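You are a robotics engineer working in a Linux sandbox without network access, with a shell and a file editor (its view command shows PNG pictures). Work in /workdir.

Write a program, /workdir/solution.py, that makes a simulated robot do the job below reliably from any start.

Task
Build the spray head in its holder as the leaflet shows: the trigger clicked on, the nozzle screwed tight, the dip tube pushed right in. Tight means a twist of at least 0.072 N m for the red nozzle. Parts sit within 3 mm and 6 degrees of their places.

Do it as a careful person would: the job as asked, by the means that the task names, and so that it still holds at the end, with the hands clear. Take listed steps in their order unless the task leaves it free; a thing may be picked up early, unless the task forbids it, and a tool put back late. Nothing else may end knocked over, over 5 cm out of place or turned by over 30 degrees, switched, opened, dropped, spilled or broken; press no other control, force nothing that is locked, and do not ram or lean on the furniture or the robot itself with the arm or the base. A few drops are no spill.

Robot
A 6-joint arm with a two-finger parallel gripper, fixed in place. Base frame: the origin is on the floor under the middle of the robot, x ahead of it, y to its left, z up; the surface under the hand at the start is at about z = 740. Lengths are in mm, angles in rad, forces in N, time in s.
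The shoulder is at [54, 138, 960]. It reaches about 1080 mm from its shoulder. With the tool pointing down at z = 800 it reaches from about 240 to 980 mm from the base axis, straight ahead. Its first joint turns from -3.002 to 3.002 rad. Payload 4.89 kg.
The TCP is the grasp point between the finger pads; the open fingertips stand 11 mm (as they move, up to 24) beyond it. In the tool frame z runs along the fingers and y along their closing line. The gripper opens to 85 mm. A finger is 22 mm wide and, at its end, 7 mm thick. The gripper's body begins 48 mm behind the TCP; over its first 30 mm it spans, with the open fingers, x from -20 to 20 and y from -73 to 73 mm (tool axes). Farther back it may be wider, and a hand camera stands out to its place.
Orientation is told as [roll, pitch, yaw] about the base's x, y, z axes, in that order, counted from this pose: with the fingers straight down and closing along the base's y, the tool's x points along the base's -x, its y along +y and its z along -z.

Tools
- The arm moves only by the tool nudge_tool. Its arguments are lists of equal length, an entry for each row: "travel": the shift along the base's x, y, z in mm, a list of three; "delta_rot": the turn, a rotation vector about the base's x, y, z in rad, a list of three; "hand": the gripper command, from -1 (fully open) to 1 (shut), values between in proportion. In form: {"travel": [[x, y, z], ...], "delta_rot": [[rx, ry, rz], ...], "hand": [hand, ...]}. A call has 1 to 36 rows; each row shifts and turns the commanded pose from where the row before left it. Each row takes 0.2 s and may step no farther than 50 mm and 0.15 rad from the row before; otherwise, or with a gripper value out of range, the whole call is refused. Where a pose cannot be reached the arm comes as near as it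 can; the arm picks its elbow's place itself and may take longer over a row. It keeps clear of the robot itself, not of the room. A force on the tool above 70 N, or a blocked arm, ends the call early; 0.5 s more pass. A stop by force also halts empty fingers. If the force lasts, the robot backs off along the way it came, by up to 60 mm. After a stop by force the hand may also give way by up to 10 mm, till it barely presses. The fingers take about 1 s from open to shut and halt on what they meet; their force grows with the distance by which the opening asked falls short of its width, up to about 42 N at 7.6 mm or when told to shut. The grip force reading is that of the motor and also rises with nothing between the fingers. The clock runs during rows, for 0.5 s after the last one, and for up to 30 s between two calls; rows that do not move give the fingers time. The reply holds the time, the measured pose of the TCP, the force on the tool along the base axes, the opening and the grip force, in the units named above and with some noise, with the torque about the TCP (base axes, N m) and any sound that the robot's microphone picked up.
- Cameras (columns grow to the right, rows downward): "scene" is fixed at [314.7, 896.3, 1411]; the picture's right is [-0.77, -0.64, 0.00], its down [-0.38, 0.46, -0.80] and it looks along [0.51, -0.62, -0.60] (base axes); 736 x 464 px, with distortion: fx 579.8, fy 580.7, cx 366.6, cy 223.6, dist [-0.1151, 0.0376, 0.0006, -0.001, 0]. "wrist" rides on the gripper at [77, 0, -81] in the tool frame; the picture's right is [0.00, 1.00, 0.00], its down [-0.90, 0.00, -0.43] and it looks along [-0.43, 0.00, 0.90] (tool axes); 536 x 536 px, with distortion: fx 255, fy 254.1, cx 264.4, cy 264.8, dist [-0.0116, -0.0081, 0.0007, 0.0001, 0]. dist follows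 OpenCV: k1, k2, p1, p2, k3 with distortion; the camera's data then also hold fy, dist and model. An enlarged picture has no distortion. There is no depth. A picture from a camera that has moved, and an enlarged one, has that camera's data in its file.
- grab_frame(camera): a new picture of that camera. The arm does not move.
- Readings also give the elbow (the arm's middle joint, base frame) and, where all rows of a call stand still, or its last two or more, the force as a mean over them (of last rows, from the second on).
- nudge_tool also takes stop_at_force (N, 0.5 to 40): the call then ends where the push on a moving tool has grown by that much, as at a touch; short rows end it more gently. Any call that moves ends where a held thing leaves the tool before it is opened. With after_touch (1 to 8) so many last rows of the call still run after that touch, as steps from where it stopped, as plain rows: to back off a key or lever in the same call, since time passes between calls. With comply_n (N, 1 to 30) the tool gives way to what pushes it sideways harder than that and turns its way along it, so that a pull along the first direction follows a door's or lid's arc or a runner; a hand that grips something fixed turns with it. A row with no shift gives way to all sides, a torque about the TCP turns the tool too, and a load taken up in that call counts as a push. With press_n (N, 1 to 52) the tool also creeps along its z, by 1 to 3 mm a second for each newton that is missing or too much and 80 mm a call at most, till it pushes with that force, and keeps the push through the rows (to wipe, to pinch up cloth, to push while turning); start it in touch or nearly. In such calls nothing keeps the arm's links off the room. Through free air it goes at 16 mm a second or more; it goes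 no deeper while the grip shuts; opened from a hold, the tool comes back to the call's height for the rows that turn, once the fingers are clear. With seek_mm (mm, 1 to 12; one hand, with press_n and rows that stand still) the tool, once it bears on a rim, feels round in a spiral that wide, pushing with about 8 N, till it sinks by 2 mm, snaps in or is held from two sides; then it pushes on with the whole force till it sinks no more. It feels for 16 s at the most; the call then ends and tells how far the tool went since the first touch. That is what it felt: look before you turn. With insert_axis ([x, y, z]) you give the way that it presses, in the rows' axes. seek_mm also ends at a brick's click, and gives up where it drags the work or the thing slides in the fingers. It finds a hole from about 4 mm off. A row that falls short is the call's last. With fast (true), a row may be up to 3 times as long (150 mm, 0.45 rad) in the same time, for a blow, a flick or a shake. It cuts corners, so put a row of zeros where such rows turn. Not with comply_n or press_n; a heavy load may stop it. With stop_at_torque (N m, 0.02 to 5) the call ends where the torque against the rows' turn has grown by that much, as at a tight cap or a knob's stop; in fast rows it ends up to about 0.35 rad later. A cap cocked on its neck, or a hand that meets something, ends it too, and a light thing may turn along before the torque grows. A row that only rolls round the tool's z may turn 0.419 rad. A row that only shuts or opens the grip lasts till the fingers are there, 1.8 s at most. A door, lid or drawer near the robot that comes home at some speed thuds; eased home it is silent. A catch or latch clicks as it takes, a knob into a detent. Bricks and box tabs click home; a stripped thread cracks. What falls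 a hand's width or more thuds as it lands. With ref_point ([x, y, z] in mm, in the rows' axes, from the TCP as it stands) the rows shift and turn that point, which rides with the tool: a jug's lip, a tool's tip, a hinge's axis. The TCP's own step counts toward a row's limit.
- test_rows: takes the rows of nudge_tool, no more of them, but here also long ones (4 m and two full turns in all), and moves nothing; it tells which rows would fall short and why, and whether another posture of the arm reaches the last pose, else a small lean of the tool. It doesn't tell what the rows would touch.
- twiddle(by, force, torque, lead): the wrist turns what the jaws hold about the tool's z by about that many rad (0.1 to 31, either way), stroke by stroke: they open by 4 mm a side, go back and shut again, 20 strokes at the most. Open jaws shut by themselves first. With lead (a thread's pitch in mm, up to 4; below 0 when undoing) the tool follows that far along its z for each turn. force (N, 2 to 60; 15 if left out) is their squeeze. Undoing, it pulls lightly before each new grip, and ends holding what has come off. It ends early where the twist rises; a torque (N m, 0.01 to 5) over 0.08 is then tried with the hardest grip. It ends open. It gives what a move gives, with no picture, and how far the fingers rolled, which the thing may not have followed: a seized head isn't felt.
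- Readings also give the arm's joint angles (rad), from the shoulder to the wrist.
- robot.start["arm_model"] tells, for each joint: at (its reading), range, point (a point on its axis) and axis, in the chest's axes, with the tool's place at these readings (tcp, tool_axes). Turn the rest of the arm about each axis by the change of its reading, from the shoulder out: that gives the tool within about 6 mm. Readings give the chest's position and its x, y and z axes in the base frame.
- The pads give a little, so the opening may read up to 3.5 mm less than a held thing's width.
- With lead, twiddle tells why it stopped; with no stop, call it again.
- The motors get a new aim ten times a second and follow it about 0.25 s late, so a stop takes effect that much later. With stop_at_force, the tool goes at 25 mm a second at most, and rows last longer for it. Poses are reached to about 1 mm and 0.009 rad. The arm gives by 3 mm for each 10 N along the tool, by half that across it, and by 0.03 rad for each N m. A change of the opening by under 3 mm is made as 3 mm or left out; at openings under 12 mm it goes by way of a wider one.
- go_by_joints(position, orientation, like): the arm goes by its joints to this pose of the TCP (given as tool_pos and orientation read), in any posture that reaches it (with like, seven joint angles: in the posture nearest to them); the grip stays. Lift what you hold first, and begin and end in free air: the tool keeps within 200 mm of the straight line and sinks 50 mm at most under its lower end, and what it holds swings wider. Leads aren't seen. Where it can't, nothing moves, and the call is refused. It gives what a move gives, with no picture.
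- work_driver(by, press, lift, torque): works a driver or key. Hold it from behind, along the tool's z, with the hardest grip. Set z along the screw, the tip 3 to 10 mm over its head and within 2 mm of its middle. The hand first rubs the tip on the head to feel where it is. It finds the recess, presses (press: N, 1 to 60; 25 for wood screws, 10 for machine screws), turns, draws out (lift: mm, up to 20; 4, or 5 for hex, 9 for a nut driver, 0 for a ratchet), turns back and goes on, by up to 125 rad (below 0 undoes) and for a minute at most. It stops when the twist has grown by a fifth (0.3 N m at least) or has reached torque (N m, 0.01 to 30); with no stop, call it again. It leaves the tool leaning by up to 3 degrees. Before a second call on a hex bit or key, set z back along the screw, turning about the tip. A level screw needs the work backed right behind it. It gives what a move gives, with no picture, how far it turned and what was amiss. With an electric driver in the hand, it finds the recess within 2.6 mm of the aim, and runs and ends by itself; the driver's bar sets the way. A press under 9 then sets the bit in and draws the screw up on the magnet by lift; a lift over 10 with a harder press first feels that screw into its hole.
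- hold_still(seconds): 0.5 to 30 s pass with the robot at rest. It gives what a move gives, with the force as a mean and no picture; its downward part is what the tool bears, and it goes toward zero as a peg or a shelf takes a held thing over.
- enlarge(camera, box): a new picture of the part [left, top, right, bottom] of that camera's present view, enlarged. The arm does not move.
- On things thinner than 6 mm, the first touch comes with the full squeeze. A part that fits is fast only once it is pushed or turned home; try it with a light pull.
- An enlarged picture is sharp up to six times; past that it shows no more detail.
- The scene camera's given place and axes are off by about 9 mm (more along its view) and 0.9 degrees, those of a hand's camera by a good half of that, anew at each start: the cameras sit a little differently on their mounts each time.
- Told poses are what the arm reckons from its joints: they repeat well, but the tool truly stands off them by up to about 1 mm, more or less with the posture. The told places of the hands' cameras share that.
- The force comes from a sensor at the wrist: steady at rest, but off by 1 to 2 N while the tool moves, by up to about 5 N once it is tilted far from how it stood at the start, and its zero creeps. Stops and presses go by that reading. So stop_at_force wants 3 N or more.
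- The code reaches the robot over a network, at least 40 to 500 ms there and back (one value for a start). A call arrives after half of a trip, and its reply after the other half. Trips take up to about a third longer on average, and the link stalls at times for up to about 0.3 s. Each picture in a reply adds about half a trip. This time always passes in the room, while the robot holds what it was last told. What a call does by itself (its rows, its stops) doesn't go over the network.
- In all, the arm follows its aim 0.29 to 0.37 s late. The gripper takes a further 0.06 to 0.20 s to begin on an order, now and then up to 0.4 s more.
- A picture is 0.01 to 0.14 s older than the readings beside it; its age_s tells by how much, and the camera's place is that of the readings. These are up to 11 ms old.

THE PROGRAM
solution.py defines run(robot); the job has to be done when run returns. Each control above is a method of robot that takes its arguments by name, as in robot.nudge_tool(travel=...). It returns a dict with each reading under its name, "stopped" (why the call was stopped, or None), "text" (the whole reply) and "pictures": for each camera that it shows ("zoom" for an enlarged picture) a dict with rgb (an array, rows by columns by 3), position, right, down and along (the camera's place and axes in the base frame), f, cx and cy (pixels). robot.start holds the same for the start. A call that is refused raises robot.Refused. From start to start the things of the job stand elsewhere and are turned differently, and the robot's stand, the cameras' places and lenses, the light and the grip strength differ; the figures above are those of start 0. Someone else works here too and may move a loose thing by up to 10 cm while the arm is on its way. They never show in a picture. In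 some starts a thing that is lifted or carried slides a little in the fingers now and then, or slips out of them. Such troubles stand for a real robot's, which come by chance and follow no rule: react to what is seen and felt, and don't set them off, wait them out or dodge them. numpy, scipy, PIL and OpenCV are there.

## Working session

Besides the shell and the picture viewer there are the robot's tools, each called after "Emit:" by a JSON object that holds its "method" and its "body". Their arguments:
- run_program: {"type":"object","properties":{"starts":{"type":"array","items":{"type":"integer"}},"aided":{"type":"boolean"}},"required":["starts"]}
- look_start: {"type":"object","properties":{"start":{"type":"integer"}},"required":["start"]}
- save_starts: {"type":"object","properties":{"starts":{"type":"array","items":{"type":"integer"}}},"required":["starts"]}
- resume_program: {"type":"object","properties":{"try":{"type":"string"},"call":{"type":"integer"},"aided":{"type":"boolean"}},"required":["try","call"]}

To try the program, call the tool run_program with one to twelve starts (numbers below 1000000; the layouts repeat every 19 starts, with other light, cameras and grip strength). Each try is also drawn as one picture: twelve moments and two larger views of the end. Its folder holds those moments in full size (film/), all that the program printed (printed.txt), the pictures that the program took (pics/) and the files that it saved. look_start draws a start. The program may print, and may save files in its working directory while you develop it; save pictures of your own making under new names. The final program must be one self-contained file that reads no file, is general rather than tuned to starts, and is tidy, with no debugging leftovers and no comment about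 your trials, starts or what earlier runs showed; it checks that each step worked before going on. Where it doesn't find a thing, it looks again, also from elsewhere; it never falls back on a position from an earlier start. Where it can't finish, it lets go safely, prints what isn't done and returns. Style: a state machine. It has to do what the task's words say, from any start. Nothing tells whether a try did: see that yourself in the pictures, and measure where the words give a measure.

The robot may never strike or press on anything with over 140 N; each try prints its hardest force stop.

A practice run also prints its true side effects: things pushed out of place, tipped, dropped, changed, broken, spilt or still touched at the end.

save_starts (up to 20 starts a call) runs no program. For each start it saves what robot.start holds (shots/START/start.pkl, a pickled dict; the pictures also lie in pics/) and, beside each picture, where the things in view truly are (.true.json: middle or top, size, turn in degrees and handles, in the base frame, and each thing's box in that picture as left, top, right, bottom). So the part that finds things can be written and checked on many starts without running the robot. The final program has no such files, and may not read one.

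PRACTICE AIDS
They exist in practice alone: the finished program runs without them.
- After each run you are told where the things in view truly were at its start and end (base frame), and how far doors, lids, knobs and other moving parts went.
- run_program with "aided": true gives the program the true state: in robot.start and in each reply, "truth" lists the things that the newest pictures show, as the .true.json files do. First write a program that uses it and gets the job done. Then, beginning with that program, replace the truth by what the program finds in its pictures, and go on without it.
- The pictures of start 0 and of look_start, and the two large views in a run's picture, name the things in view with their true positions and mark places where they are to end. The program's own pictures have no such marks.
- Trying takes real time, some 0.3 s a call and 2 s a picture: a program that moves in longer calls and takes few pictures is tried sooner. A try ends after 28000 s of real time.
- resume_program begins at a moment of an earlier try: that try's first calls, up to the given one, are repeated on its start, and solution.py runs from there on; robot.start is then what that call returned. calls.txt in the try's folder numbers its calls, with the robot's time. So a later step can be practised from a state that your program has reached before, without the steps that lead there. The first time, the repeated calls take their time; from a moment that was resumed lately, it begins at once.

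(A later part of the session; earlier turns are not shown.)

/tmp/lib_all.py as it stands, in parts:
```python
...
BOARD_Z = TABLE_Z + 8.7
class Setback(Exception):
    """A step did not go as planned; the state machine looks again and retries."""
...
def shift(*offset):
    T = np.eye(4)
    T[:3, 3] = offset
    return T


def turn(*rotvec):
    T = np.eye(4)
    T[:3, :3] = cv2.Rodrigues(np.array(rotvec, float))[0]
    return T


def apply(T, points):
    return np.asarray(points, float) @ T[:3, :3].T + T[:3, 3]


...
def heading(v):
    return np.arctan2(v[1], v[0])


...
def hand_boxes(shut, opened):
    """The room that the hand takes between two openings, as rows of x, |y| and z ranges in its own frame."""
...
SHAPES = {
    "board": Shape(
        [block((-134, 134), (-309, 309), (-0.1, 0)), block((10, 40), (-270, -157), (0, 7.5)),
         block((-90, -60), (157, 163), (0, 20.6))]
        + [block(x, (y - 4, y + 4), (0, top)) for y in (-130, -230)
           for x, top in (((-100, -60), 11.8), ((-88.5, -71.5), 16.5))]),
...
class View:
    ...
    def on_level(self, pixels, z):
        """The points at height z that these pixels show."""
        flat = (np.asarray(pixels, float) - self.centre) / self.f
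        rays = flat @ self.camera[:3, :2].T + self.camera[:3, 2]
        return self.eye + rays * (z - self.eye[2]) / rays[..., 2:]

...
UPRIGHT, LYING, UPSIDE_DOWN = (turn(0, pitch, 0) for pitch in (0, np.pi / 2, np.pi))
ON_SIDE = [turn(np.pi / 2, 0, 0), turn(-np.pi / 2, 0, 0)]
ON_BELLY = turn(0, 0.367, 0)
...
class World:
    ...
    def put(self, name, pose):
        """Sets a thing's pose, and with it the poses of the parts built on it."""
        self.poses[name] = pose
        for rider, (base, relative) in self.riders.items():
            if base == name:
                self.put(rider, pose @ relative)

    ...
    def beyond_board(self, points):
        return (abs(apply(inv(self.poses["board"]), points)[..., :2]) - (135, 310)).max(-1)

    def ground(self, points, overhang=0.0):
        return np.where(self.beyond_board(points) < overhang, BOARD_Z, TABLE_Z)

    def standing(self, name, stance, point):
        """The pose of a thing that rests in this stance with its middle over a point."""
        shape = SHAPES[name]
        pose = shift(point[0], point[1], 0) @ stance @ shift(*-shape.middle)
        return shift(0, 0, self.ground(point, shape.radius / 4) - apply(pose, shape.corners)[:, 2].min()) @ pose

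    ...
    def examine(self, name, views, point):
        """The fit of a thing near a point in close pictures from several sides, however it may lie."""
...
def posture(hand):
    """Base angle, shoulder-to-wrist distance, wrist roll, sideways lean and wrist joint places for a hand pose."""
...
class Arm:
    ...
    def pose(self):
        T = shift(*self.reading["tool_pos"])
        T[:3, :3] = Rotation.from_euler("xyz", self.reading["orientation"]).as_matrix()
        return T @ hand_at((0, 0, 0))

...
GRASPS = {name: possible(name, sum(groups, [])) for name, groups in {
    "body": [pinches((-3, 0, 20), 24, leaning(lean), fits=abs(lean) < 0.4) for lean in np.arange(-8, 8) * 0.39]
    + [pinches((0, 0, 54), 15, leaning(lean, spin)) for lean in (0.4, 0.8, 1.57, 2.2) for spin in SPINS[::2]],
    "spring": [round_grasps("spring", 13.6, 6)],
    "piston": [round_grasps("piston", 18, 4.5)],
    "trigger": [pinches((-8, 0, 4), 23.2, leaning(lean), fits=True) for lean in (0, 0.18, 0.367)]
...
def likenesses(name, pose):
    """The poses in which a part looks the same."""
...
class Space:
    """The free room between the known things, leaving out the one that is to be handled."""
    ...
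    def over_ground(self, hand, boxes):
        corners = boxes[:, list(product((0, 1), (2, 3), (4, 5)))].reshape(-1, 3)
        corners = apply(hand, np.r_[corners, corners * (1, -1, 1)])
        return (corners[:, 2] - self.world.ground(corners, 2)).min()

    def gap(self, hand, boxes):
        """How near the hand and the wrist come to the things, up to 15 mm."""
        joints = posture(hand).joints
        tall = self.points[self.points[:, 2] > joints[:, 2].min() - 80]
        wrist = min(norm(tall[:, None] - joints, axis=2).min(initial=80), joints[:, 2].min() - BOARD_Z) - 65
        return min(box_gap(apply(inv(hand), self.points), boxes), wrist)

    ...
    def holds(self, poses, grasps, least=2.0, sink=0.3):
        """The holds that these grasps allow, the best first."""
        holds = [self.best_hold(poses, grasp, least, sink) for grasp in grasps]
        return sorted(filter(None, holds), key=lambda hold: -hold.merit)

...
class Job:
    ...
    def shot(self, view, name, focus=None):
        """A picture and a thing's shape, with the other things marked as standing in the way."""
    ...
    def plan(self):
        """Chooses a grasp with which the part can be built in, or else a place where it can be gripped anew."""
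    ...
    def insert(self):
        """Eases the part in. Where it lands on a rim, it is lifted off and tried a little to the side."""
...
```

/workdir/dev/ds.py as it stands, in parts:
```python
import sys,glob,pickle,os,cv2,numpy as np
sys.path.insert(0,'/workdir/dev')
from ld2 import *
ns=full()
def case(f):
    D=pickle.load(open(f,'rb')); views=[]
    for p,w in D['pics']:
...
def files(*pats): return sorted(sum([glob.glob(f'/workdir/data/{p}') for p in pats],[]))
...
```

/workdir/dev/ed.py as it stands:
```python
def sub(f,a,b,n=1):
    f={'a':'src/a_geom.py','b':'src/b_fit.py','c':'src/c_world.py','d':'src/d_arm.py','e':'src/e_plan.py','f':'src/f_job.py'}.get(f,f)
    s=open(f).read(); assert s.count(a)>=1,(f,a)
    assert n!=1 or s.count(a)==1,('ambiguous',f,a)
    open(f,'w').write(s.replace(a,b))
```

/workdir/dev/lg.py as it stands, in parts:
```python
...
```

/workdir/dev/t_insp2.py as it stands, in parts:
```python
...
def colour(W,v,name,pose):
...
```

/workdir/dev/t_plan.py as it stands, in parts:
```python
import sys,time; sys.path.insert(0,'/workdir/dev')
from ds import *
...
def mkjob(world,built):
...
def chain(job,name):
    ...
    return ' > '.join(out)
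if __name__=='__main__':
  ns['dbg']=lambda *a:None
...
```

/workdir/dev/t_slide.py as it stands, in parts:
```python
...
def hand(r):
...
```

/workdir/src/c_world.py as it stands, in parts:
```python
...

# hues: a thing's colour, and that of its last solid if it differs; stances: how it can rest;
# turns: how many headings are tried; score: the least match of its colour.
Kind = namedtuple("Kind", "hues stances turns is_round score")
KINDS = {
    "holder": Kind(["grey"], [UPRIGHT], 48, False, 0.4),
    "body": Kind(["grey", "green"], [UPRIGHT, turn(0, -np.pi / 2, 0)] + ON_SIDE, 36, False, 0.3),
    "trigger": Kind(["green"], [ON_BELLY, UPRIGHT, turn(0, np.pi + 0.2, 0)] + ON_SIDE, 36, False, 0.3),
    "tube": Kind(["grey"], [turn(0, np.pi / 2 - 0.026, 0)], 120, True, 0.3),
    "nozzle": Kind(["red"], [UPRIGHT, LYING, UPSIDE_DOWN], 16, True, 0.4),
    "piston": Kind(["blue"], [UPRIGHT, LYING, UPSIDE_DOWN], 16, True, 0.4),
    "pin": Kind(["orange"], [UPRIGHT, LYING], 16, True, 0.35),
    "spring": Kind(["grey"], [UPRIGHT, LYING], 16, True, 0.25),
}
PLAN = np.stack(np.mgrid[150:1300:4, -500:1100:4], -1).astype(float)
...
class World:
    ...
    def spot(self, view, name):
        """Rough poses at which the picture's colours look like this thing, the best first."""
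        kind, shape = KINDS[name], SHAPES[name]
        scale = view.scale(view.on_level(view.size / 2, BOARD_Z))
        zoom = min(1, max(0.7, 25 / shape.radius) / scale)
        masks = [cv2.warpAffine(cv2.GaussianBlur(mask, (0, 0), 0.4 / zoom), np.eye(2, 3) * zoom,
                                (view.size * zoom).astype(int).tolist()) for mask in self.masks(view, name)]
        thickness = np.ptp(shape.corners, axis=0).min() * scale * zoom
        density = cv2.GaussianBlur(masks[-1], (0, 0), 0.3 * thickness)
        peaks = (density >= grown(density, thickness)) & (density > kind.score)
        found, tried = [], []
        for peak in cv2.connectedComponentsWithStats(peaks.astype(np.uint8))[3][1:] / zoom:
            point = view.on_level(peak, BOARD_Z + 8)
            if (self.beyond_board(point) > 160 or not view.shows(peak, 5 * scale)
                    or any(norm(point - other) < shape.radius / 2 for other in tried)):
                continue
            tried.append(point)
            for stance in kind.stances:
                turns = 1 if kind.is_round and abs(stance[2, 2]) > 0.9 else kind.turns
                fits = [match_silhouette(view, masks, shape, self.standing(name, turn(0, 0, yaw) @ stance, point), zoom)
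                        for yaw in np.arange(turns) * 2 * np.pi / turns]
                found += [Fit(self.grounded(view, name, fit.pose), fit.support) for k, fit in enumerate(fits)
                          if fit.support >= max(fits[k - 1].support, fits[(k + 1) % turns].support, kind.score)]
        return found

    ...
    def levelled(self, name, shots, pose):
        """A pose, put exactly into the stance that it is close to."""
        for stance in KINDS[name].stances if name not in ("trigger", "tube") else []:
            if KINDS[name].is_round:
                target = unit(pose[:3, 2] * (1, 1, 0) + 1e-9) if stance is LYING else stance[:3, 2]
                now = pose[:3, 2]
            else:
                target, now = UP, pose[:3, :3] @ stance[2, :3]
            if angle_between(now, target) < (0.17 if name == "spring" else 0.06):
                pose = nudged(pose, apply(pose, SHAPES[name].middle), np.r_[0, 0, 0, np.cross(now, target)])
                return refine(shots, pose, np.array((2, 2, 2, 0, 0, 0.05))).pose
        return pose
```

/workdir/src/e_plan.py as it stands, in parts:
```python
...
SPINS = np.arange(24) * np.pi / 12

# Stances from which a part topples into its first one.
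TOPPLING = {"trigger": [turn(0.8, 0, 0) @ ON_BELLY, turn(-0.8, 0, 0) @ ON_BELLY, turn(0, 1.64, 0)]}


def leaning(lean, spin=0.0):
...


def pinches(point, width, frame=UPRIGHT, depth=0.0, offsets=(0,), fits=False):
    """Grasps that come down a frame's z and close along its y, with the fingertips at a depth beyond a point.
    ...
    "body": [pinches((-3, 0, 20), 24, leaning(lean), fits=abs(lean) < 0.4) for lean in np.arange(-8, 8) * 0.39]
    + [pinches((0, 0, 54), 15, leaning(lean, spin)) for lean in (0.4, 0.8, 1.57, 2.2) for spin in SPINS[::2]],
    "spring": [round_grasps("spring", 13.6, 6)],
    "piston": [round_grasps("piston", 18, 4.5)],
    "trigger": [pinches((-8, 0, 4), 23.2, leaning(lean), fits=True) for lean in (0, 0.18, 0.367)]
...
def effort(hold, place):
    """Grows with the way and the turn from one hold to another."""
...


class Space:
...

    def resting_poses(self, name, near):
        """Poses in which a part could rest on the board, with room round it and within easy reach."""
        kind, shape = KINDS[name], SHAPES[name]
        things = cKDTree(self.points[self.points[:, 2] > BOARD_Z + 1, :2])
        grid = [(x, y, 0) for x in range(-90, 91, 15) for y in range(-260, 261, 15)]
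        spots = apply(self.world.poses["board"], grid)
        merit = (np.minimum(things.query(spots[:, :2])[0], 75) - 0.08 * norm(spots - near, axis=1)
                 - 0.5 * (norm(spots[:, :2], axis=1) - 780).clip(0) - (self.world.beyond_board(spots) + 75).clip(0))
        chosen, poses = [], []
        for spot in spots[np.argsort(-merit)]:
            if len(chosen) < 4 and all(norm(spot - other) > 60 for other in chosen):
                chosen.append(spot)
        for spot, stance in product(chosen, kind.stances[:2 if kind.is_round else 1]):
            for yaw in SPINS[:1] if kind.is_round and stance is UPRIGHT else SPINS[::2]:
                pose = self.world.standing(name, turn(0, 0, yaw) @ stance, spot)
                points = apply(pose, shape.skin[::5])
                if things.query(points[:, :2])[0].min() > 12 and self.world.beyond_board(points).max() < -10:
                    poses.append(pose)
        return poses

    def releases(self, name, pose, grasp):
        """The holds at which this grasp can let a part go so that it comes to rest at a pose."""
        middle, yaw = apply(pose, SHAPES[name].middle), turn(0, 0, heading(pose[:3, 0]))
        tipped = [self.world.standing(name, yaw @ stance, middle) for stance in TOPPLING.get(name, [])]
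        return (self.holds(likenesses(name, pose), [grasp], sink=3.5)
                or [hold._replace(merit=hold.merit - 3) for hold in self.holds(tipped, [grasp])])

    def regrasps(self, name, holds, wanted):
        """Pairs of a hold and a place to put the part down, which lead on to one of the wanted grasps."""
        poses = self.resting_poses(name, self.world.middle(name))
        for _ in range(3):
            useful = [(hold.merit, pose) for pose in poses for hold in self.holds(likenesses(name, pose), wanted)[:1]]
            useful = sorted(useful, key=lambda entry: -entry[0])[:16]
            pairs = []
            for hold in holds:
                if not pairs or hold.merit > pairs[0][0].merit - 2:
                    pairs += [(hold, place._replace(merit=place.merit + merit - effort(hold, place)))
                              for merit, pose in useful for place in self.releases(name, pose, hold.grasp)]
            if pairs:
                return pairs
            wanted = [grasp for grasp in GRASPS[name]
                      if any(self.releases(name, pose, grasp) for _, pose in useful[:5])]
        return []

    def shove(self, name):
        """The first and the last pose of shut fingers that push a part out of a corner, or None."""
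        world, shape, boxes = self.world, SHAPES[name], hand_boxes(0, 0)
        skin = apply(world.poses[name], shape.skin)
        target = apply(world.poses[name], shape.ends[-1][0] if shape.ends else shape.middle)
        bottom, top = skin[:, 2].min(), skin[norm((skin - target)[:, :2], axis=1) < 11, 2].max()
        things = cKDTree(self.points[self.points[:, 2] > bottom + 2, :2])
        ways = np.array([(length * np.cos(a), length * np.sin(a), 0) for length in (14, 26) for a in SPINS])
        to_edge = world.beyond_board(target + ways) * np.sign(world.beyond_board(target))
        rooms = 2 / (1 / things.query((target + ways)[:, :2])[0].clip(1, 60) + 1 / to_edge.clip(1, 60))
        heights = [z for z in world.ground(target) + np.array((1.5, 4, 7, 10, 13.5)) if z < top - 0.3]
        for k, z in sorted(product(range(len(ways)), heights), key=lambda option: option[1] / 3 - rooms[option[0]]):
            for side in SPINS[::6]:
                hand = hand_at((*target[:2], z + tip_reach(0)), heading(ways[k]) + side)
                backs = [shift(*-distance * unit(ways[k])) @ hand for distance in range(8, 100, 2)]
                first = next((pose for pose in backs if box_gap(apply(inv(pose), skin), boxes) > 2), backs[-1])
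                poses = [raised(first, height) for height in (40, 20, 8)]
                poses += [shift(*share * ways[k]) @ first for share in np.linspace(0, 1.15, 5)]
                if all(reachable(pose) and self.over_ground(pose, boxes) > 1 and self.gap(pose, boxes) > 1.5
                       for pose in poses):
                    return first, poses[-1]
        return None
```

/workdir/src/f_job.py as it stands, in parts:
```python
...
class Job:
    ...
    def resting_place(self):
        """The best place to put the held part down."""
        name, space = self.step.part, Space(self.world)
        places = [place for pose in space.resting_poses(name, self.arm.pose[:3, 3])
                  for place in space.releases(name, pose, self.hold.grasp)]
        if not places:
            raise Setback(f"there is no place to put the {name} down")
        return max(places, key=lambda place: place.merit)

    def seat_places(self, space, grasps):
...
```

```bash
cd /workdir; python3 dev/lg.py 025_start65 44 71 body | grep -v enlarge | cut -c1-200; python3 - <<'E'
import pickle,numpy as np
np.set_printoptions(precision=1,suppress=True,linewidth=200)
L=pickle.load(open('/workdir/runs/025_start65/log.pkl','rb'))
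print(L[56][2]['text'][:900]); print(L[0][2]['pictures']['wrist']['f'])
E
```

```text
44 rows 1 [0. 0. 0.] h0.11  -> [660.6, 541.1, 832.3] [0.4, 0.4, -0.3] w 37.7   body[685.0, 541.0, 785.0] y-1.0 t0
45 rows 1 [0. 0. 0.] h0.11  -> [660.6, 541.1, 832.2] [0.5, 0.5, -0.3] w 37.7   body[685.0, 541.0, 785.0] y-1.0 t0
46 rows 1 [0. 0. 0.] h1.00  -> [660.6, 541.1, 832.2] [-0.1, 0.3, -0.2] w 13.9   body[685.0, 541.0, 785.0] y-1.0 t0
47 rows 21 [ 0.   0.  76.5] h1.00 F -> [661.0, 540.9, 908.9] [0.0, 0.2, -0.9] w 13.9   body[685.0, 541.0, 862.0] y-1.0 t0
48 rows 6 [ 110.2 -162.5    9.1] h1.00  -> [771.8, 378.2, 918.7] [-0.1, 0.3, -0.5] w 13.9   body[795.0, 387.0, 871.0] y20.0 t0
51 rows 5 [-98.7  64.9 -30.2] h1.00  -> [672.5, 442.8, 888.2] [0.0, -0.2, -0.3] w 13.9   body[695.0, 451.0, 841.0] y20.0 t1
53 rows 6 [  65.7 -178.3    0. ] h1.00  -> [738.3, 264.7, 887.6] [-0.1, 0.4, -0.5] w 13.9   body[761.0, 273.0, 840.0] y20.0 t1
56 rows 15 [-56.5 168.8 -27.7] h1.00  -> [682.8, 433.2, 866.3] [0.3, -3.2, 10.9] w 13.9   body[689.0, 410.0, 820.0] y-78.0 t2
57 rows 12 [ 0.   0.  42.4] h1.00 F -> [681.7, 433.8, 902.6] [0.5, 0.0, -0.6] w 13.9   body[688.0, 411.0, 856.0] y-78.0 t2
58 rows 1 [ 0.   0.  -6.1] h1.00  -> [681.8, 434.0, 896.6] [0.0, 0.1, -0.2] w 13.9   body[688.0, 411.0, 850.0] y-78.0 t2
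59 rows 15 [ 61.  -38.7  15.5] h1.00  -> [742.9, 394.8, 912.1] [-0.5, 0.3, 0.0] w 13.9   body[767.0, 403.0, 867.0] y20.0 t3
60 rows 2 [0. 0. 2.] h1.00 F -> [742.8, 394.8, 914.1] [-0.2, 0.6, -0.5] w 13.9   body[767.0, 404.0, 869.0] y20.0 t3
61 rows 2 [ 0.9 -0.3  4. ] h1.00  -> [743.8, 394.9, 918.1] [-0.2, 0.2, -0.8] w 13.9   body[768.0, 404.0, 872.0] y21.0 t3
64 rows 4 [-88.6 -16.7 -17.6] h1.00  -> [654.8, 378.2, 900.7] [0.4, 0.7, -0.1] w 13.9   body[685.0, 390.0, 859.0] y21.0 t12
66 rows 5 [121.5 -72.6 -12.5] h1.00  -> [776.5, 304.7, 887.9] [-0.4, 0.5, -0.2] w 13.9   body[801.0, 314.0, 843.0] y21.0 t4
68 rows 8 [-78.6 -95.4 -69.7] h1.00  -> [699.9, 209.2, 829.9] [-1.3, -0.6, 25.3] w 13.9   body[724.0, 209.0, 785.0] y0.0 t0
69 rows 21 [ 0.   0.  78.8] h1.00 F -> [698.0, 209.9, 897.3] [-0.3, 0.1, -0.9] w 13.9   body[722.0, 210.0, 852.0] y0.0 t0
70 rows 1 [  0.    0.  -11.4] h1.00  -> [698.1, 210.0, 885.2] [0.3, -0.1, 0.7] w 13.9   body[722.0, 210.0, 840.0] y0.0 t0
71 rows 6 [ 71.1 168.6  20.8] h1.00  -> [769.2, 378.9, 906.6] [-0.4, 0.0, -0.3] w 13.9   body[793.0, 387.0, 862.0] y20.0 t1
time: 108.2
tool_pos: [682.8, 433.2, 866.3]
orientation: [0.007, 0.024, -1.365]
wrist_force: [0.3, -3.2, 10.9]
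ft_torque: [-0.13, 0.05, 0.02]
width: 13.9
grip_force: 37.8
joint angles: [0.422, 0.744, 0.0, 1.264, 2.021, 1.548, 1.787]
elbow: [320.0, 125.0, 1273.1]
joints allow a turn about the tool's z of: [1.222, -4.712]
chest position: [-0.1, -0.2, 960.0]
chest axes: [[1.0, 0.0001, 0.0002], [-0.0001, 1.0, 0.0002], [-0.0002, -0.0002, 1.0]]
255.0
```

```bash
cd /workdir; python3 dev/mkdata.py '025*' | tail -1; for s in 61 63 69; do grep "study" runs/025_start$s/debug.txt | tail -2 | cut -c1-220; done; grep -h "HOOK" runs/025_start6[14]/debug.txt | cut -c1-200; python3 - <<'E'
import glob,cv2,numpy as np
ims=[]
for s,n in ((61,'trigger'),(63,'body'),(69,'body')):
    f=sorted(glob.glob(f'/workdir/runs/025_start{s}/ov*_{n}.jpg'))[-1]; ims.append(cv2.imread(f))
cv2.imwrite('/tmp/a.jpg',cv2.resize(np.vstack(ims),None,fx=.75,fy=.75))
E
```

```text
[488] study trigger [] 0.835 [644.2  509.56 767.21] x->162.1 z[-0.207  0.069 -0.976] middle [621.6  516.91 757.15] TRUE [621.0, 517.0, 756.0] yaw 162.0 tilt 168
[496] study trigger [] 0.812 [644.34 509.57 767.12] x->162.0 z[-0.208  0.061 -0.976] middle [621.72 516.82 757.02] TRUE [621.0, 517.0, 756.0] yaw 162.0 tilt 168
[152] study body [] 0.724 [655.97 341.94 781.98] x->174.8 z[-0.023  0.977 -0.211] middle [633.16 379.14 786.13] TRUE [632.0, 378.0, 785.0] yaw 175.0 tilt 102
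[160] study body [] 0.739 [655.63 341.65 782.02] x->174.7 z[-0.021  0.978 -0.208] middle [632.92 378.89 786.31] TRUE [632.0, 378.0, 785.0] yaw 175.0 tilt 102
[149] study body [] 0.757 [772.54 628.98 764.03] x->148.0 z[ 0.526  0.821 -0.219] middle [770.32 671.78 754.88] TRUE [770.0, 673.0, 754.0] yaw 148.0 tilt 103
[157] study body [] 0.767 [772.86 629.28 764.22] x->148.1 z[ 0.526  0.82  -0.228] middle [770.6  671.98 754.59] TRUE [770.0, 673.0, 754.0] yaw 148.0 tilt 103
[44] HOOK dropped body 0.15 [690.1 606.4 844.9] 0.0 TRUE [705.0, 625.0, 785.0] yaw 53.0 tilt 0
[117] HOOK dropped spring 0.78 [592.9 254.9 891.8] 0.0 TRUE [504.0, 184.0, 755.0] yaw -162.0 tilt 90
[261] HOOK dropped piston 0.97 [620.8 289.1 896.1] 0.0 TRUE [676.0, 274.0, 757.0] yaw 61.0 tilt 90
[383] HOOK dropped trigger 0.39 [611.9 483.  862.1] 0.0 TRUE [621.0, 517.0, 756.0] yaw 162.0 tilt 168
[69] HOOK dropped body 0.15 [695.6 515.2 830.8] 14.1 TRUE [683.0, 493.0, 785.0] yaw -118.0 tilt 0
[136] HOOK dropped spring 0.78 [778.1 402.3 867.6] 0.0 TRUE [777.0, 402.0, 764.0] yaw 78.0 tilt 0
```

View /tmp/a.jpg

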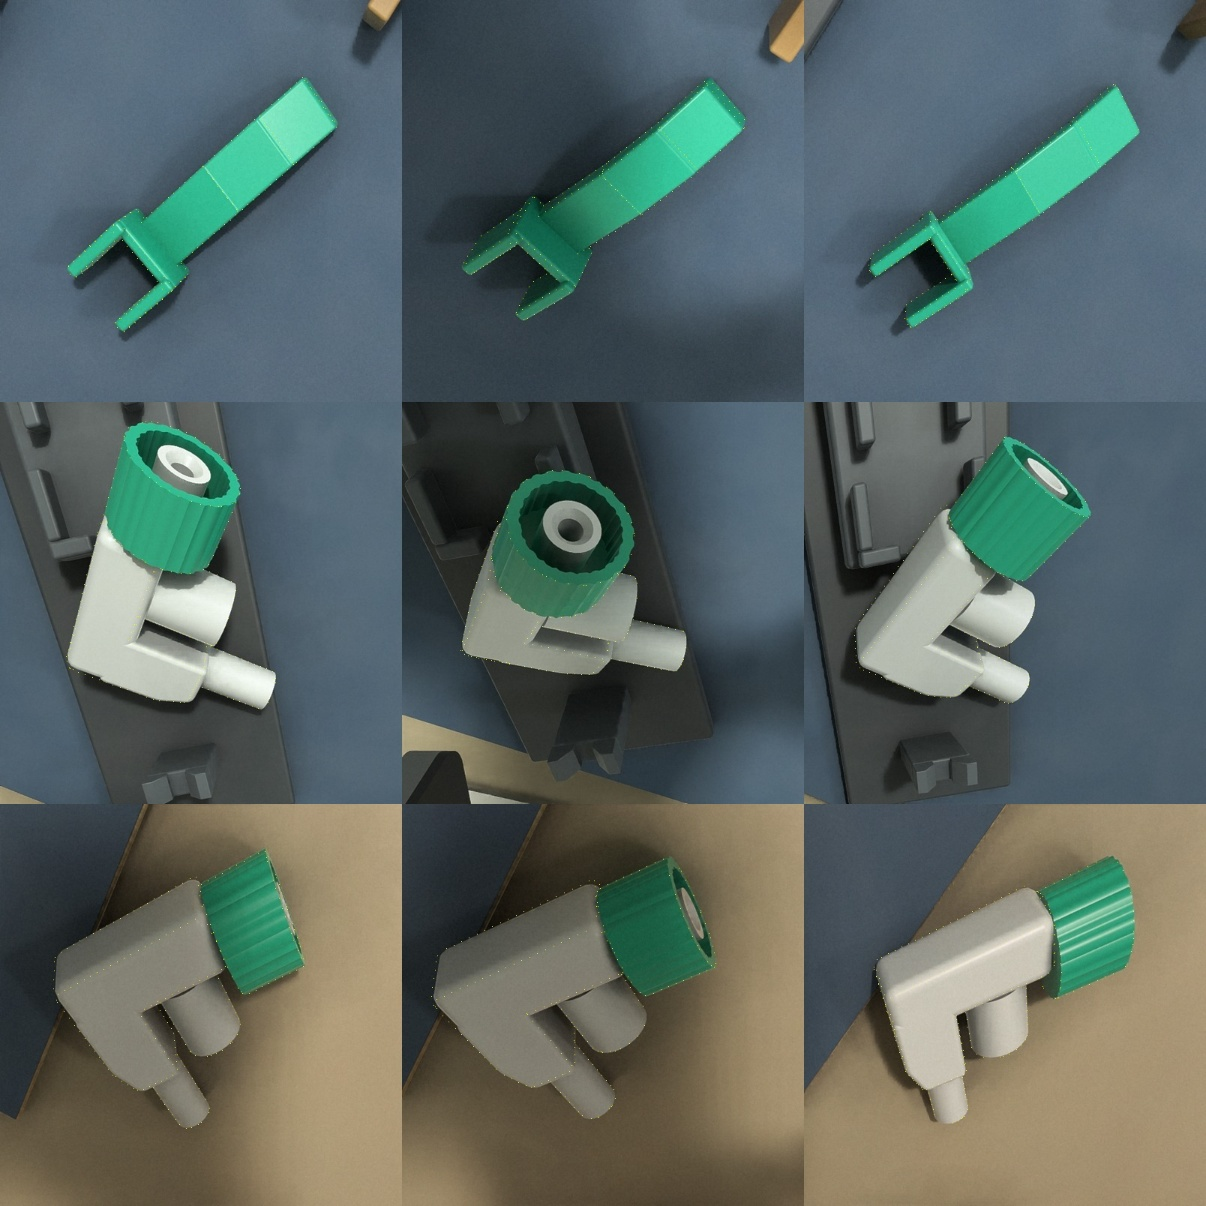

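```bash
cd /workdir; cat > /tmp/t4.py <<'E'
import sys; sys.path.insert(0,'/workdir/dev')
from t_plan import *
ns['dbg']=lambda *a:None
for pat in ('trigger_025s61_488*','body_025s63_152*','body_025s69_149*'):
    f=files(pat)[0]
    name,w,views,wide,t,b=case(f); job=mkjob(w,b)
    point=views[0].on_level(views[0].size/2,apply(w.poses[name],SHAPES[name].middle)[2])
    fit=w.examine(name,[job.shot(v,name)[0] for v in views],point); w.put(name,fit.pose)
    sp=Space(w,name)
    print(pat,[(round(h.merit,1),[g is h.grasp for g in GRASPS[name]].index(True)) for h in sp.holds(likenesses(name,fit.pose),GRASPS[name],0.2)])
    for k,g in enumerate(GRASPS[name]):
        h=fit.pose@g.hand; a=posture(h); l=np.arccos(g.hand[2,2]*-1)
        if h[2,2]<-0.4 and (name=='trigger' and 2.3<l<2.6 or name=='body' and l<1): print('  ',k,'lean in part %.2f hand %.2f'%(l,np.arccos(-h[2,2])),'stretch %.0f roll %.2f side %.2f'%(a.stretch,a.roll,a.sideways),'ground %.1f gap %.1f'%(sp.over_ground(h,hand_boxes(g.width,g.width+5.5)),sp.gap(h,hand_boxes(g.width,g.width+5.5))))
    print(chain(job,name))
E
python3 /tmp/t4.py | tail -n +8
```

```text
trigger_025s61_488* [(np.float64(6.5), 14), (np.float64(5.8), 15), (np.float64(5.3), 12), (np.float64(5.2), 16), (np.float64(4.6), 17), (np.float64(4.4), 13)]
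   16 lean in part 2.48 hand 0.44 stretch 617 roll 0.92 side -0.35 ground 3.7 gap 15.0
   17 lean in part 2.48 hand 0.44 stretch 617 roll -2.22 side -0.35 ground 3.7 gap 15.0
   18 lean in part 2.49 hand 0.87 stretch 818 roll 0.48 side 0.48 ground 3.5 gap 12.0
   19 lean in part 2.49 hand 0.87 stretch 818 roll -2.66 side 0.48 ground 3.5 gap 12.0
FAIL there is no room to grip the trigger 13.8s
body_025s63_152* []
   64 lean in part 0.80 hand 1.10 stretch 681 roll -0.43 side -0.86 ground 0.3 gap 0.0
   65 lean in part 0.80 hand 1.10 stretch 681 roll 2.72 side -0.86 ground -13.9 gap 0.0
   66 lean in part 0.80 hand 0.98 stretch 764 roll -0.64 side -0.68 ground 12.4 gap 4.4
   67 lean in part 0.80 hand 0.98 stretch 764 roll 2.50 side -0.68 ground -2.1 gap 4.4
   68 lean in part 0.80 hand 1.08 stretch 853 roll -0.87 side -0.50 ground 3.1 gap 0.0
   69 lean in part 0.80 hand 1.08 stretch 853 roll 2.27 side -0.50 ground -12.9 gap 0.0
shove [29. -8.] z750.2 15.5s > shove [-15.  26.] z750.2 0.8s > shove [-15.  26.] z758.7 8.3s > shove [-4. 16.] z758.7 38.1s
body_025s69_149* []
   66 lean in part 0.80 hand 1.12 stretch 1132 roll 0.28 side -0.57 ground -11.6 gap 15.0
   67 lean in part 0.80 hand 1.12 stretch 1132 roll -2.86 side -0.57 ground -25.3 gap 15.0
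   68 lean in part 0.80 hand 0.99 stretch 1151 roll -0.14 side -0.30 ground 2.2 gap 15.0
   69 lean in part 0.80 hand 0.99 stretch 1151 roll 3.00 side -0.30 ground -13.6 gap 15.0
   70 lean in part 0.80 hand 1.08 stretch 1180 roll -0.53 side -0.01 ground -5.2 gap 15.0
   71 lean in part 0.80 hand 1.08 stretch 1180 roll 2.61 side -0.01 ground -23.1 gap 15.0
FAIL there is no room to grip the body 146.3s
```

```bash
cd /workdir; python3 - <<'E'
import sys; sys.path.insert(0,'dev')
from ed import sub
sub('c','''# hues: a thing's colour, and that of its last solid if it differs; stances: how it can rest;
# turns: how many headings are tried; score: the least match of its colour.
Kind = namedtuple("Kind", "hues stances turns is_round score")
KINDS = {
    "holder": Kind(["grey"], [UPRIGHT], 48, False, 0.4),
    "body": Kind(["grey", "green"], [UPRIGHT, turn(0, -np.pi / 2, 0)] + ON_SIDE, 36, False, 0.3),
    "trigger": Kind(["green"], [ON_BELLY, UPRIGHT, turn(0, np.pi + 0.2, 0)] + ON_SIDE, 36, False, 0.3),
    "tube": Kind(["grey"], [turn(0, np.pi / 2 - 0.026, 0)], 120, True, 0.3),
    "nozzle": Kind(["red"], [UPRIGHT, LYING, UPSIDE_DOWN], 16, True, 0.4),
    "piston": Kind(["blue"], [UPRIGHT, LYING, UPSIDE_DOWN], 16, True, 0.4),
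    "pin": Kind(["orange"], [UPRIGHT, LYING], 16, True, 0.35),
    "spring": Kind(["grey"], [UPRIGHT, LYING], 16, True, 0.25),
}''','''# hues: a thing's colour, and that of its last solid if it differs; stances: how it can be put down;
# postures: how else it may be found; turns: how many headings are tried; score: the least match of its colour.
Kind = namedtuple("Kind", "hues stances postures turns is_round score")
KINDS = {
    "holder": Kind(["grey"], [UPRIGHT], [], 48, False, 0.4),
    "body": Kind(["grey", "green"], [UPRIGHT, turn(0, -np.pi / 2, 0)] + ON_SIDE, [], 36, False, 0.3),
    "trigger": Kind(["green"], [ON_BELLY, turn(0, np.pi + 0.2, 0)] + ON_SIDE, [UPRIGHT], 36, False, 0.3),
    "tube": Kind(["grey"], [turn(0, np.pi / 2 - 0.026, 0)], [], 120, True, 0.3),
    "nozzle": Kind(["red"], [UPRIGHT, LYING], [UPSIDE_DOWN], 16, True, 0.4),
    "piston": Kind(["blue"], [UPRIGHT, LYING], [UPSIDE_DOWN], 16, True, 0.4),
    "pin": Kind(["orange"], [UPRIGHT, LYING], [], 16, True, 0.35),
    "spring": Kind(["grey"], [UPRIGHT, LYING], [], 16, True, 0.25),
}''')
sub('c',"            for stance in kind.stances:\n","            for stance in kind.stances + kind.postures:\n")
sub('c','''        for stance in KINDS[name].stances if name not in ("trigger", "tube") else []:
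            if KINDS[name].is_round:''','''        kind = KINDS[name]
        for stance in kind.stances + kind.postures if name not in ("trigger", "tube") else []:
            if kind.is_round:''')
s=open('src/e_plan.py').read()
a=s.index('    def resting_poses'); b=s.index('    def releases')
s=s[:a]+'''    def resting_poses(self, name, stance, near):
        """Poses in which a part could rest on the board, with room round it and within easy reach."""
        things = cKDTree(self.points[self.points[:, 2] > BOARD_Z + 1, :2])
        grid = [(x, y, 0) for x in range(-90, 91, 15) for y in range(-260, 261, 15)]
        spots = apply(self.world.poses["board"], grid)
        merit = (np.minimum(things.query(spots[:, :2])[0], 75) - 0.08 * norm(spots - near, axis=1)
                 - 0.5 * (norm(spots[:, :2], axis=1) - 780).clip(0) - (self.world.beyond_board(spots) + 75).clip(0))
        chosen, poses = [], []
        for spot in spots[np.argsort(-merit)]:
            if len(chosen) < 4 and all(norm(spot - other) > 60 for other in chosen):
                chosen.append(spot)
        for spot, yaw in product(chosen, SPINS[:1] if KINDS[name].is_round and stance is UPRIGHT else SPINS[::2]):
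            pose = self.world.standing(name, turn(0, 0, yaw) @ stance, spot)
            points = apply(pose, SHAPES[name].skin[::5])
            if things.query(points[:, :2])[0].min() > 12 and self.world.beyond_board(points).max() < -10:
                poses.append(pose)
        return poses

'''+s[b:]
a=s.index('    def releases'); b=s.index('    def shove')
s=s[:a]+'''    def releases(self, name, pose, grasp):
        """The holds at which this grasp can let a part go so that it comes to rest at a pose."""
        holds = self.holds(likenesses(name, pose), [grasp], sink=3.5)
        if holds or name != "trigger" or not np.allclose(pose[2, :3], ON_BELLY[2, :3]):
            return holds
        middle, yaw = apply(pose, SHAPES[name].middle), turn(0, 0, heading(pose[:3, 0]))
        tipped = [self.world.standing(name, yaw @ stance, middle) for stance in TOPPLING]
        return [hold._replace(merit=hold.merit - 3) for hold in self.holds(tipped, [grasp])]

    def regrasps(self, name, holds, wanted):
        """Pairs of a hold and a place to put the part down, which lead on to one of the wanted grasps.

        The search runs backward: first the stances that the wanted grasps can take it from, then those one further.
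        """
        pending = [self.resting_poses(name, stance, self.world.middle(name)) for stance in KINDS[name].stances]
        while holds and wanted and pending:
            rated = [sorted(((hold.merit, pose) for pose in poses for hold in self.holds(likenesses(name, pose), wanted)[:1]),
                            key=lambda entry: -entry[0]) for poses in pending]
            pending, pairs = [poses for poses, useful in zip(pending, rated) if not useful], []
            for hold in holds:
                if not pairs or hold.merit > pairs[0][0].merit - 2:
                    pairs += [(hold, place._replace(merit=place.merit + merit - effort(hold, place)))
                              for useful in rated for merit, pose in useful[:24]
                              for place in self.releases(name, pose, hold.grasp)]
            if pairs:
                return pairs
            wanted = [grasp for grasp in GRASPS[name]
                      if any(self.releases(name, pose, grasp) for useful in rated for _, pose in useful[:24:3])]
        return []

'''+s[b:]
s=s.replace('''# Stances from which a part topples into its first one.
TOPPLING = {"trigger": [turn(0.8, 0, 0) @ ON_BELLY, turn(-0.8, 0, 0) @ ON_BELLY, turn(0, 1.64, 0)]}
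''','''# Attitudes from which the trigger topples onto its belly.
TOPPLING = [turn(0.8, 0, 0) @ ON_BELLY, turn(-0.8, 0, 0) @ ON_BELLY, turn(0, 1.64, 0)]
''')
s=s.replace('''    + [pinches((0, 0, 54), 15, leaning(lean, spin)) for lean in (0.4, 0.8, 1.57, 2.2) for spin in SPINS[::2]],
''','''    + [pinches((0, 0, 54), 15, leaning(lean, spin)) for lean in (0.4, 0.8, 1.57, 2.2) for spin in SPINS[::2]]
    + [pinches((53, 0, 16.5), 33, side @ leaning(lean), 5) for side in ON_SIDE + [UPRIGHT] for lean in (-0.6, 0, 0.6)],
''')
open('src/e_plan.py','w').write(s)
sub('f','''        places = [place for pose in space.resting_poses(name, self.arm.pose[:3, 3])
                  for place in space.releases(name, pose, self.hold.grasp)]
        if not places:
            raise Setback(f"there is no place to put the {name} down")
        return max(places, key=lambda place: place.merit)
''','''        for stance in KINDS[name].stances:
            places = [place for pose in space.resting_poses(name, stance, self.arm.pose[:3, 3])
                      for place in space.releases(name, pose, self.hold.grasp)]
            if places:
                return max(places, key=lambda place: place.merit)
        raise Setback(f"there is no place to put the {name} down")
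''')
E
cat > dev/t_drop.py <<'E'
"""t_drop.py part n [seed]: plans from random resting poses"""
import sys; sys.path.insert(0,'/workdir/dev')
from t_plan import *
ns['dbg']=lambda *a:None
def chain2(job,name,n=6):
    out=[]; T=0
    for _ in range(n):
        t0=time.time()
        try: nxt=job.plan()
        except Setback as e: out.append(f'FAIL'); T+=time.time()-t0; break
        if nxt==job.shove:
            a,b=Space(job.world,name).shove(name); out.append("shove"); job.detours+=1
            job.world.put(name,job.world.standing(name,shift(*-job.world.poses[name][:3,3])@job.world.poses[name],job.world.middle(name)+0.8*(b-a)[:3,3])); T+=time.time()-t0; continue
        T+=time.time()-t0
        k=[g is job.hold.grasp for g in GRASPS[name]].index(True)
        out.append(f"{'SEAT' if job.for_seat else ''}g{k}({job.hold.merit:.0f})")
        if job.for_seat: break
        p=job.place.pose; job.detours+=1
        if name=='trigger' and any(np.allclose(p[2,:3],t[2,:3]) for t in TOPPLING):
            out[-1]+='T'; p=job.world.standing(name,turn(0,0,heading(p[:3,0]*np.sign(1) if p[2,0]>-0.9 else p[:3,2]))@ON_BELLY,apply(p,SHAPES[name].middle))
        job.world.put(name,p)
    return out,T
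if __name__=='__main__':
  name,n=sys.argv[1],int(sys.argv[2]); rng=np.random.default_rng(int(sys.argv[3]) if len(sys.argv)>3 else 0)
  F=files(f'{name}_02[345]*'); bad=0
  for i in range(n):
    f=F[rng.integers(len(F))]; _,w,views,wide,t,b=case(f); job=mkjob(w,b)
    if name not in w.poses or 'holder' not in w.poses: continue
    sp=Space(w,name); tree=cKDTree(sp.points[sp.points[:,2]<800]); kind=KINDS[name]; S=kind.stances+[p for p in kind.postures if name=='nozzle']
    while True:
        k=rng.integers(len(S)); a=rng.random(); point=a*w.middle(name)+(1-a)*w.middle('holder')+rng.normal(0,30,3)
        pose=w.standing(name,turn(0,0,rng.uniform(0,6.3))@S[k],point); skin=apply(pose,SHAPES[name].skin)
        if tree.query(skin)[0].min()>1.5 and (skin[:,2]-w.ground(skin)).min()>-0.1 and (abs(apply(inv(w.poses['holder']),skin)[:,:2])-(105,40)).max(1).min()>0: break
    w.put(name,pose); g=tree.query(skin)[0].min(); e=w.beyond_board(point)
    out,T=chain2(job,name); ok=out[-1].startswith('SEAT'); bad+=not ok
    if not ok or '-v' in sys.argv or T>25: print(i,os.path.basename(f)[:-4],'stance',k,point[:2].round(),'yaw %.0f gap %.0f edge %.0f'%(np.degrees(heading((pose@inv(S[k]))[:3,0])),g,e),' '.join(out),'%.0fs'%T,flush=True)
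  print(name,'failed',bad,'of',n)
E
python3 /tmp/t4.py | grep -v "lean in part" | tail -6; (python3 dev/t_drop.py trigger 20 0 -v | tail -n +8 > /tmp/o1 &  python3 dev/t_drop.py body 16 0 -v | tail -n +8 > /tmp/o2; wait); cat /tmp/o1 /tmp/o2
```

```text
trigger_025s61_488* [(np.float64(6.5), 14), (np.float64(5.8), 15), (np.float64(5.3), 12), (np.float64(5.2), 16), (np.float64(4.6), 17), (np.float64(4.4), 13)]
down g14 m6.5/9.9 lean0.02 7.8s > SEAT g0 m5.0/3.4 lean0.37 0.2s
body_025s63_152* [(np.float64(6.1), 81), (np.float64(5.2), 83), (np.float64(4.9), 80), (np.float64(4.0), 82)]
down g83 m5.2/10.4 lean0.54 13.8s > down g69 m3.7/10.7 lean0.77 5.2s > SEAT g11 m7.0/5.6 lean0.00 0.1s
body_025s69_149* []
FAIL there is no room to grip the body 101.1s
0 trigger_025s62_343 stance 2 [567. 446.] yaw -6 gap 19 edge -133 shove g32(7)T SEATg0(6) 9s
1 trigger_024s55_189 stance 2 [672. 470.] yaw -100 gap 17 edge -87 shove g36(6)T SEATg0(6) 7s
2 trigger_025s61_496 stance 2 [680. 436.] yaw -76 gap 12 edge -76 g32(5)T SEATg0(6) 3s
3 trigger_024s41_217 stance 0 [527. 450.] yaw 163 gap 2 edge -91 g22(6) SEATg0(6) 4s
4 trigger_025s62_383 stance 1 [633. 458.] yaw 150 gap 56 edge -67 g18(3)T SEATg0(6) 5s
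5 trigger_023s56_202 stance 2 [638. 506.] yaw -25 gap 47 edge -116 g32(7)T SEATg0(6) 4s
6 trigger_025s61_432 stance 3 [617. 471.] yaw -24 gap 16 edge -131 g30(7)T SEATg0(6) 2s
7 trigger_025s61_440 stance 0 [554. 482.] yaw 6 gap 29 edge -68 SEATg0(6) 0s
8 trigger_023s46_177 stance 3 [701. 581.] yaw -54 gap 95 edge -49 g34(6)T SEATg0(6) 4s
9 trigger_025s62_429 stance 1 [642. 353.] yaw 124 gap 23 edge -58 g14(3) g18(4)T SEATg0(6) 16s
10 trigger_025s61_400 stance 3 [590. 478.] yaw -31 gap 19 edge -104 g34(7)T SEATg0(6) 3s
11 trigger_025s61_400 stance 3 [646. 496.] yaw 23 gap 20 edge -110 g30(7)T SEATg0(6) 2s
12 trigger_025s61_408 stance 2 [638. 476.] yaw 25 gap 13 edge -117 g32(7)T SEATg0(6) 3s
13 trigger_023s53_134 stance 3 [521. 464.] yaw 115 gap 35 edge -36 g30(6)T SEATg0(6) 4s
14 trigger_023s47_215 stance 3 [579. 490.] yaw 31 gap 4 edge -45 shove g34(7)T SEATg0(6) 4s
15 trigger_025s61_488 stance 1 [593. 479.] yaw 15 gap 20 edge -107 g14(7) g18(4)T SEATg0(6) 10s
16 trigger_025s62_406 stance 0 [614. 443.] yaw -0 gap 16 edge -87 SEATg0(6) 0s
17 trigger_025s61_448 stance 0 [576. 459.] yaw -103 gap 2 edge -90 SEATg0(5) 0s
18 trigger_024s57_132 stance 2 [695. 495.] yaw -153 gap 36 edge -110 g33(7)T SEATg0(5) 4s
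19 trigger_025s61_416 stance 1 [630. 508.] yaw -109 gap 19 edge -126 g15(7) g19(4)T SEATg0(5) 10s
trigger failed 0 of 20
0 body_025s69_141 stance 2 [734. 540.] yaw 1 gap 37 edge -88 g69(4) SEATg10(7) 4s
1 body_025s63_31 stance 2 [640. 489.] yaw -113 gap 19 edge -107 g69(4) SEATg10(6) 7s
2 body_025s64_31 stance 3 [826. 600.] yaw -170 gap 43 edge -79 g75(5) g57(4) SEATg10(7) 7s
3 body_025s64_31 stance 1 [816. 574.] yaw -154 gap 23 edge -89 shove shove shove g5(5) g7(4) SEATg11(7) 269s
4 body_024s57_31 stance 1 [860. 490.] yaw 86 gap 34 edge 5 g63(3) SEATg10(7) 4s
5 body_025s69_109 stance 0 [722. 477.] yaw 132 gap 26 edge -134 SEATg10(6) 0s
6 body_025s64_31 stance 0 [849. 619.] yaw -180 gap 69 edge -56 g87(5) SEATg11(7) 3s
7 body_023s46_33 stance 1 [707. 578.] yaw -11 gap 61 edge -51 g6(4) SEATg10(7) 4s
8 body_025s69_149 stance 0 [749. 603.] yaw -9 gap 70 edge -26 SEATg10(6) 0s
9 body_025s60_130 stance 0 [565. 540.] yaw 124 gap 22 edge -91 SEATg11(6) 0s
10 body_025s63_120 stance 3 [609. 444.] yaw -165 gap 8 edge -131 g77(6) g56(4) SEATg11(7) 19s
11 body_025s63_152 stance 3 [520. 382.] yaw 159 gap 9 edge -42 g77(7) g56(4) SEATg11(7) 21s
12 body_025s63_128 stance 1 [607. 418.] yaw 26 gap 14 edge -129 g63(4) SEATg10(7) 5s
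13 body_024s52_31 stance 2 [794. 453.] yaw 163 gap 39 edge -62 g83(7) g69(4) SEATg11(7) 8s
14 body_023s41_31 stance 1 [567. 551.] yaw 154 gap 23 edge -79 g62(4) SEATg11(7) 6s
15 body_025s69_53 stance 1 [753. 624.] yaw -148 gap 84 edge -4 g5(5) g7(4) SEATg11(7) 17s
body failed 0 of 16
```

```bash
cd /workdir; python3 - <<'E'
import sys; sys.path.insert(0,'dev')
from ed import sub
sub('e','''    + [pinches((0, 0, 54), 15, leaning(lean, spin)) for lean in (0.4, 0.8, 1.57, 2.2) for spin in SPINS[::2]]
''','''    + [pinches((0, 0, z), 15, leaning(lean, spin), depth)
       for z, lean, depth in ((54, 0.4, 0), (54, 0.8, 0), (60, 1.57, 4), (62, 2.3, 5)) for spin in SPINS[::2]]
''')
E
python3 /tmp/t4.py | grep -v "lean in part" | tail -2; awk '/HOOK dropped spring/{f=1} f' runs/025_start64/debug.txt | grep -v "STATE recover\|STATE find" | head -12 | cut -c1-260; ls runs/025_start64/pics | sed -n 1,3p; ls runs/025_start64/ov*spring* | head -12
```

```text
body_025s69_149* []
FAIL there is no room to grip the body 107.7s
[136] HOOK dropped spring 0.78 [778.1 402.3 867.6] 0.0 TRUE [777.0, 402.0, 764.0] yaw 78.0 tilt 0
[136] setback: the part has left the fingers
[140]   scan spring [] TRUE [777.0, 402.0, 764.0] yaw 78.0 tilt 0
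[140] setback: the spring is not where it was
[141] STATE survey spring t=247 cpu=64
[153]   scan spring ['0.44+0.66@[580. 808.]', '0.74+0.72@[784. 402.]', '0.42+0.67@[577. 811.]', '0.42+0.77@[581. 810.]', '0.40+0.72@[506. 507.]'] TRUE [777.0, 402.0, 764.0] yaw 78.0 tilt 0
[153] survey {'board': array([771., 420., 759.]), 'leaflet': array([1072.,  469.,  873.]), 'holder': array([791., 420., 772.]), 'trigger': array([715., 644., 764.]), 'tube': array([660., 188., 754.]), 'nozzle': array([841., 143., 760.]), 'piston': array([848.,
[155]   scan spring ['0.53+0.45@[567. 871.]', '0.53+0.49@[567. 871.]', '0.41+0.57@[532. 871.]', '0.41+0.69@[531. 870.]', '0.41+0.51@[531. 869.]'] TRUE [777.0, 402.0, 764.0] yaw 78.0 tilt 0
[160]   examine ['-0.92(0.21/-0.8/35)', '-0.90(0.18/0.5/30)', '-0.99(0.14/0.8/31)', '-0.94(0.19/-0.2/31)', '-0.96(0.19/0.9/24)', '-0.95(0.24/0.0/1)', '-0.93(0.25/0.0/3)']
[160] study spring [] 0.184 [530.09 867.65 774.78] x->135.1 z[0.278 0.834 0.476] middle [531.98 873.33 778.02] TRUE [777.0, 402.0, 764.0] yaw 78.0 tilt 0
[160] setback: what looked like the spring is something else
[161] STATE survey spring t=279 cpu=73
000_scene.json
000_scene.png
000_wrist.json
runs/025_start64/ov017_123_spring.jpg
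runs/025_start64/ov018_126_confirmspring.jpg
runs/025_start64/ov019_132_handspring.jpg
runs/025_start64/ov020_160_spring.jpg
runs/025_start64/ov021_180_spring.jpg
runs/025_start64/ov022_200_spring.jpg
runs/025_start64/ov023_250_spring.jpg
runs/025_start64/ov024_285_spring.jpg
runs/025_start64/ov025_305_spring.jpg
runs/025_start64/ov026_353_spring.jpg
```

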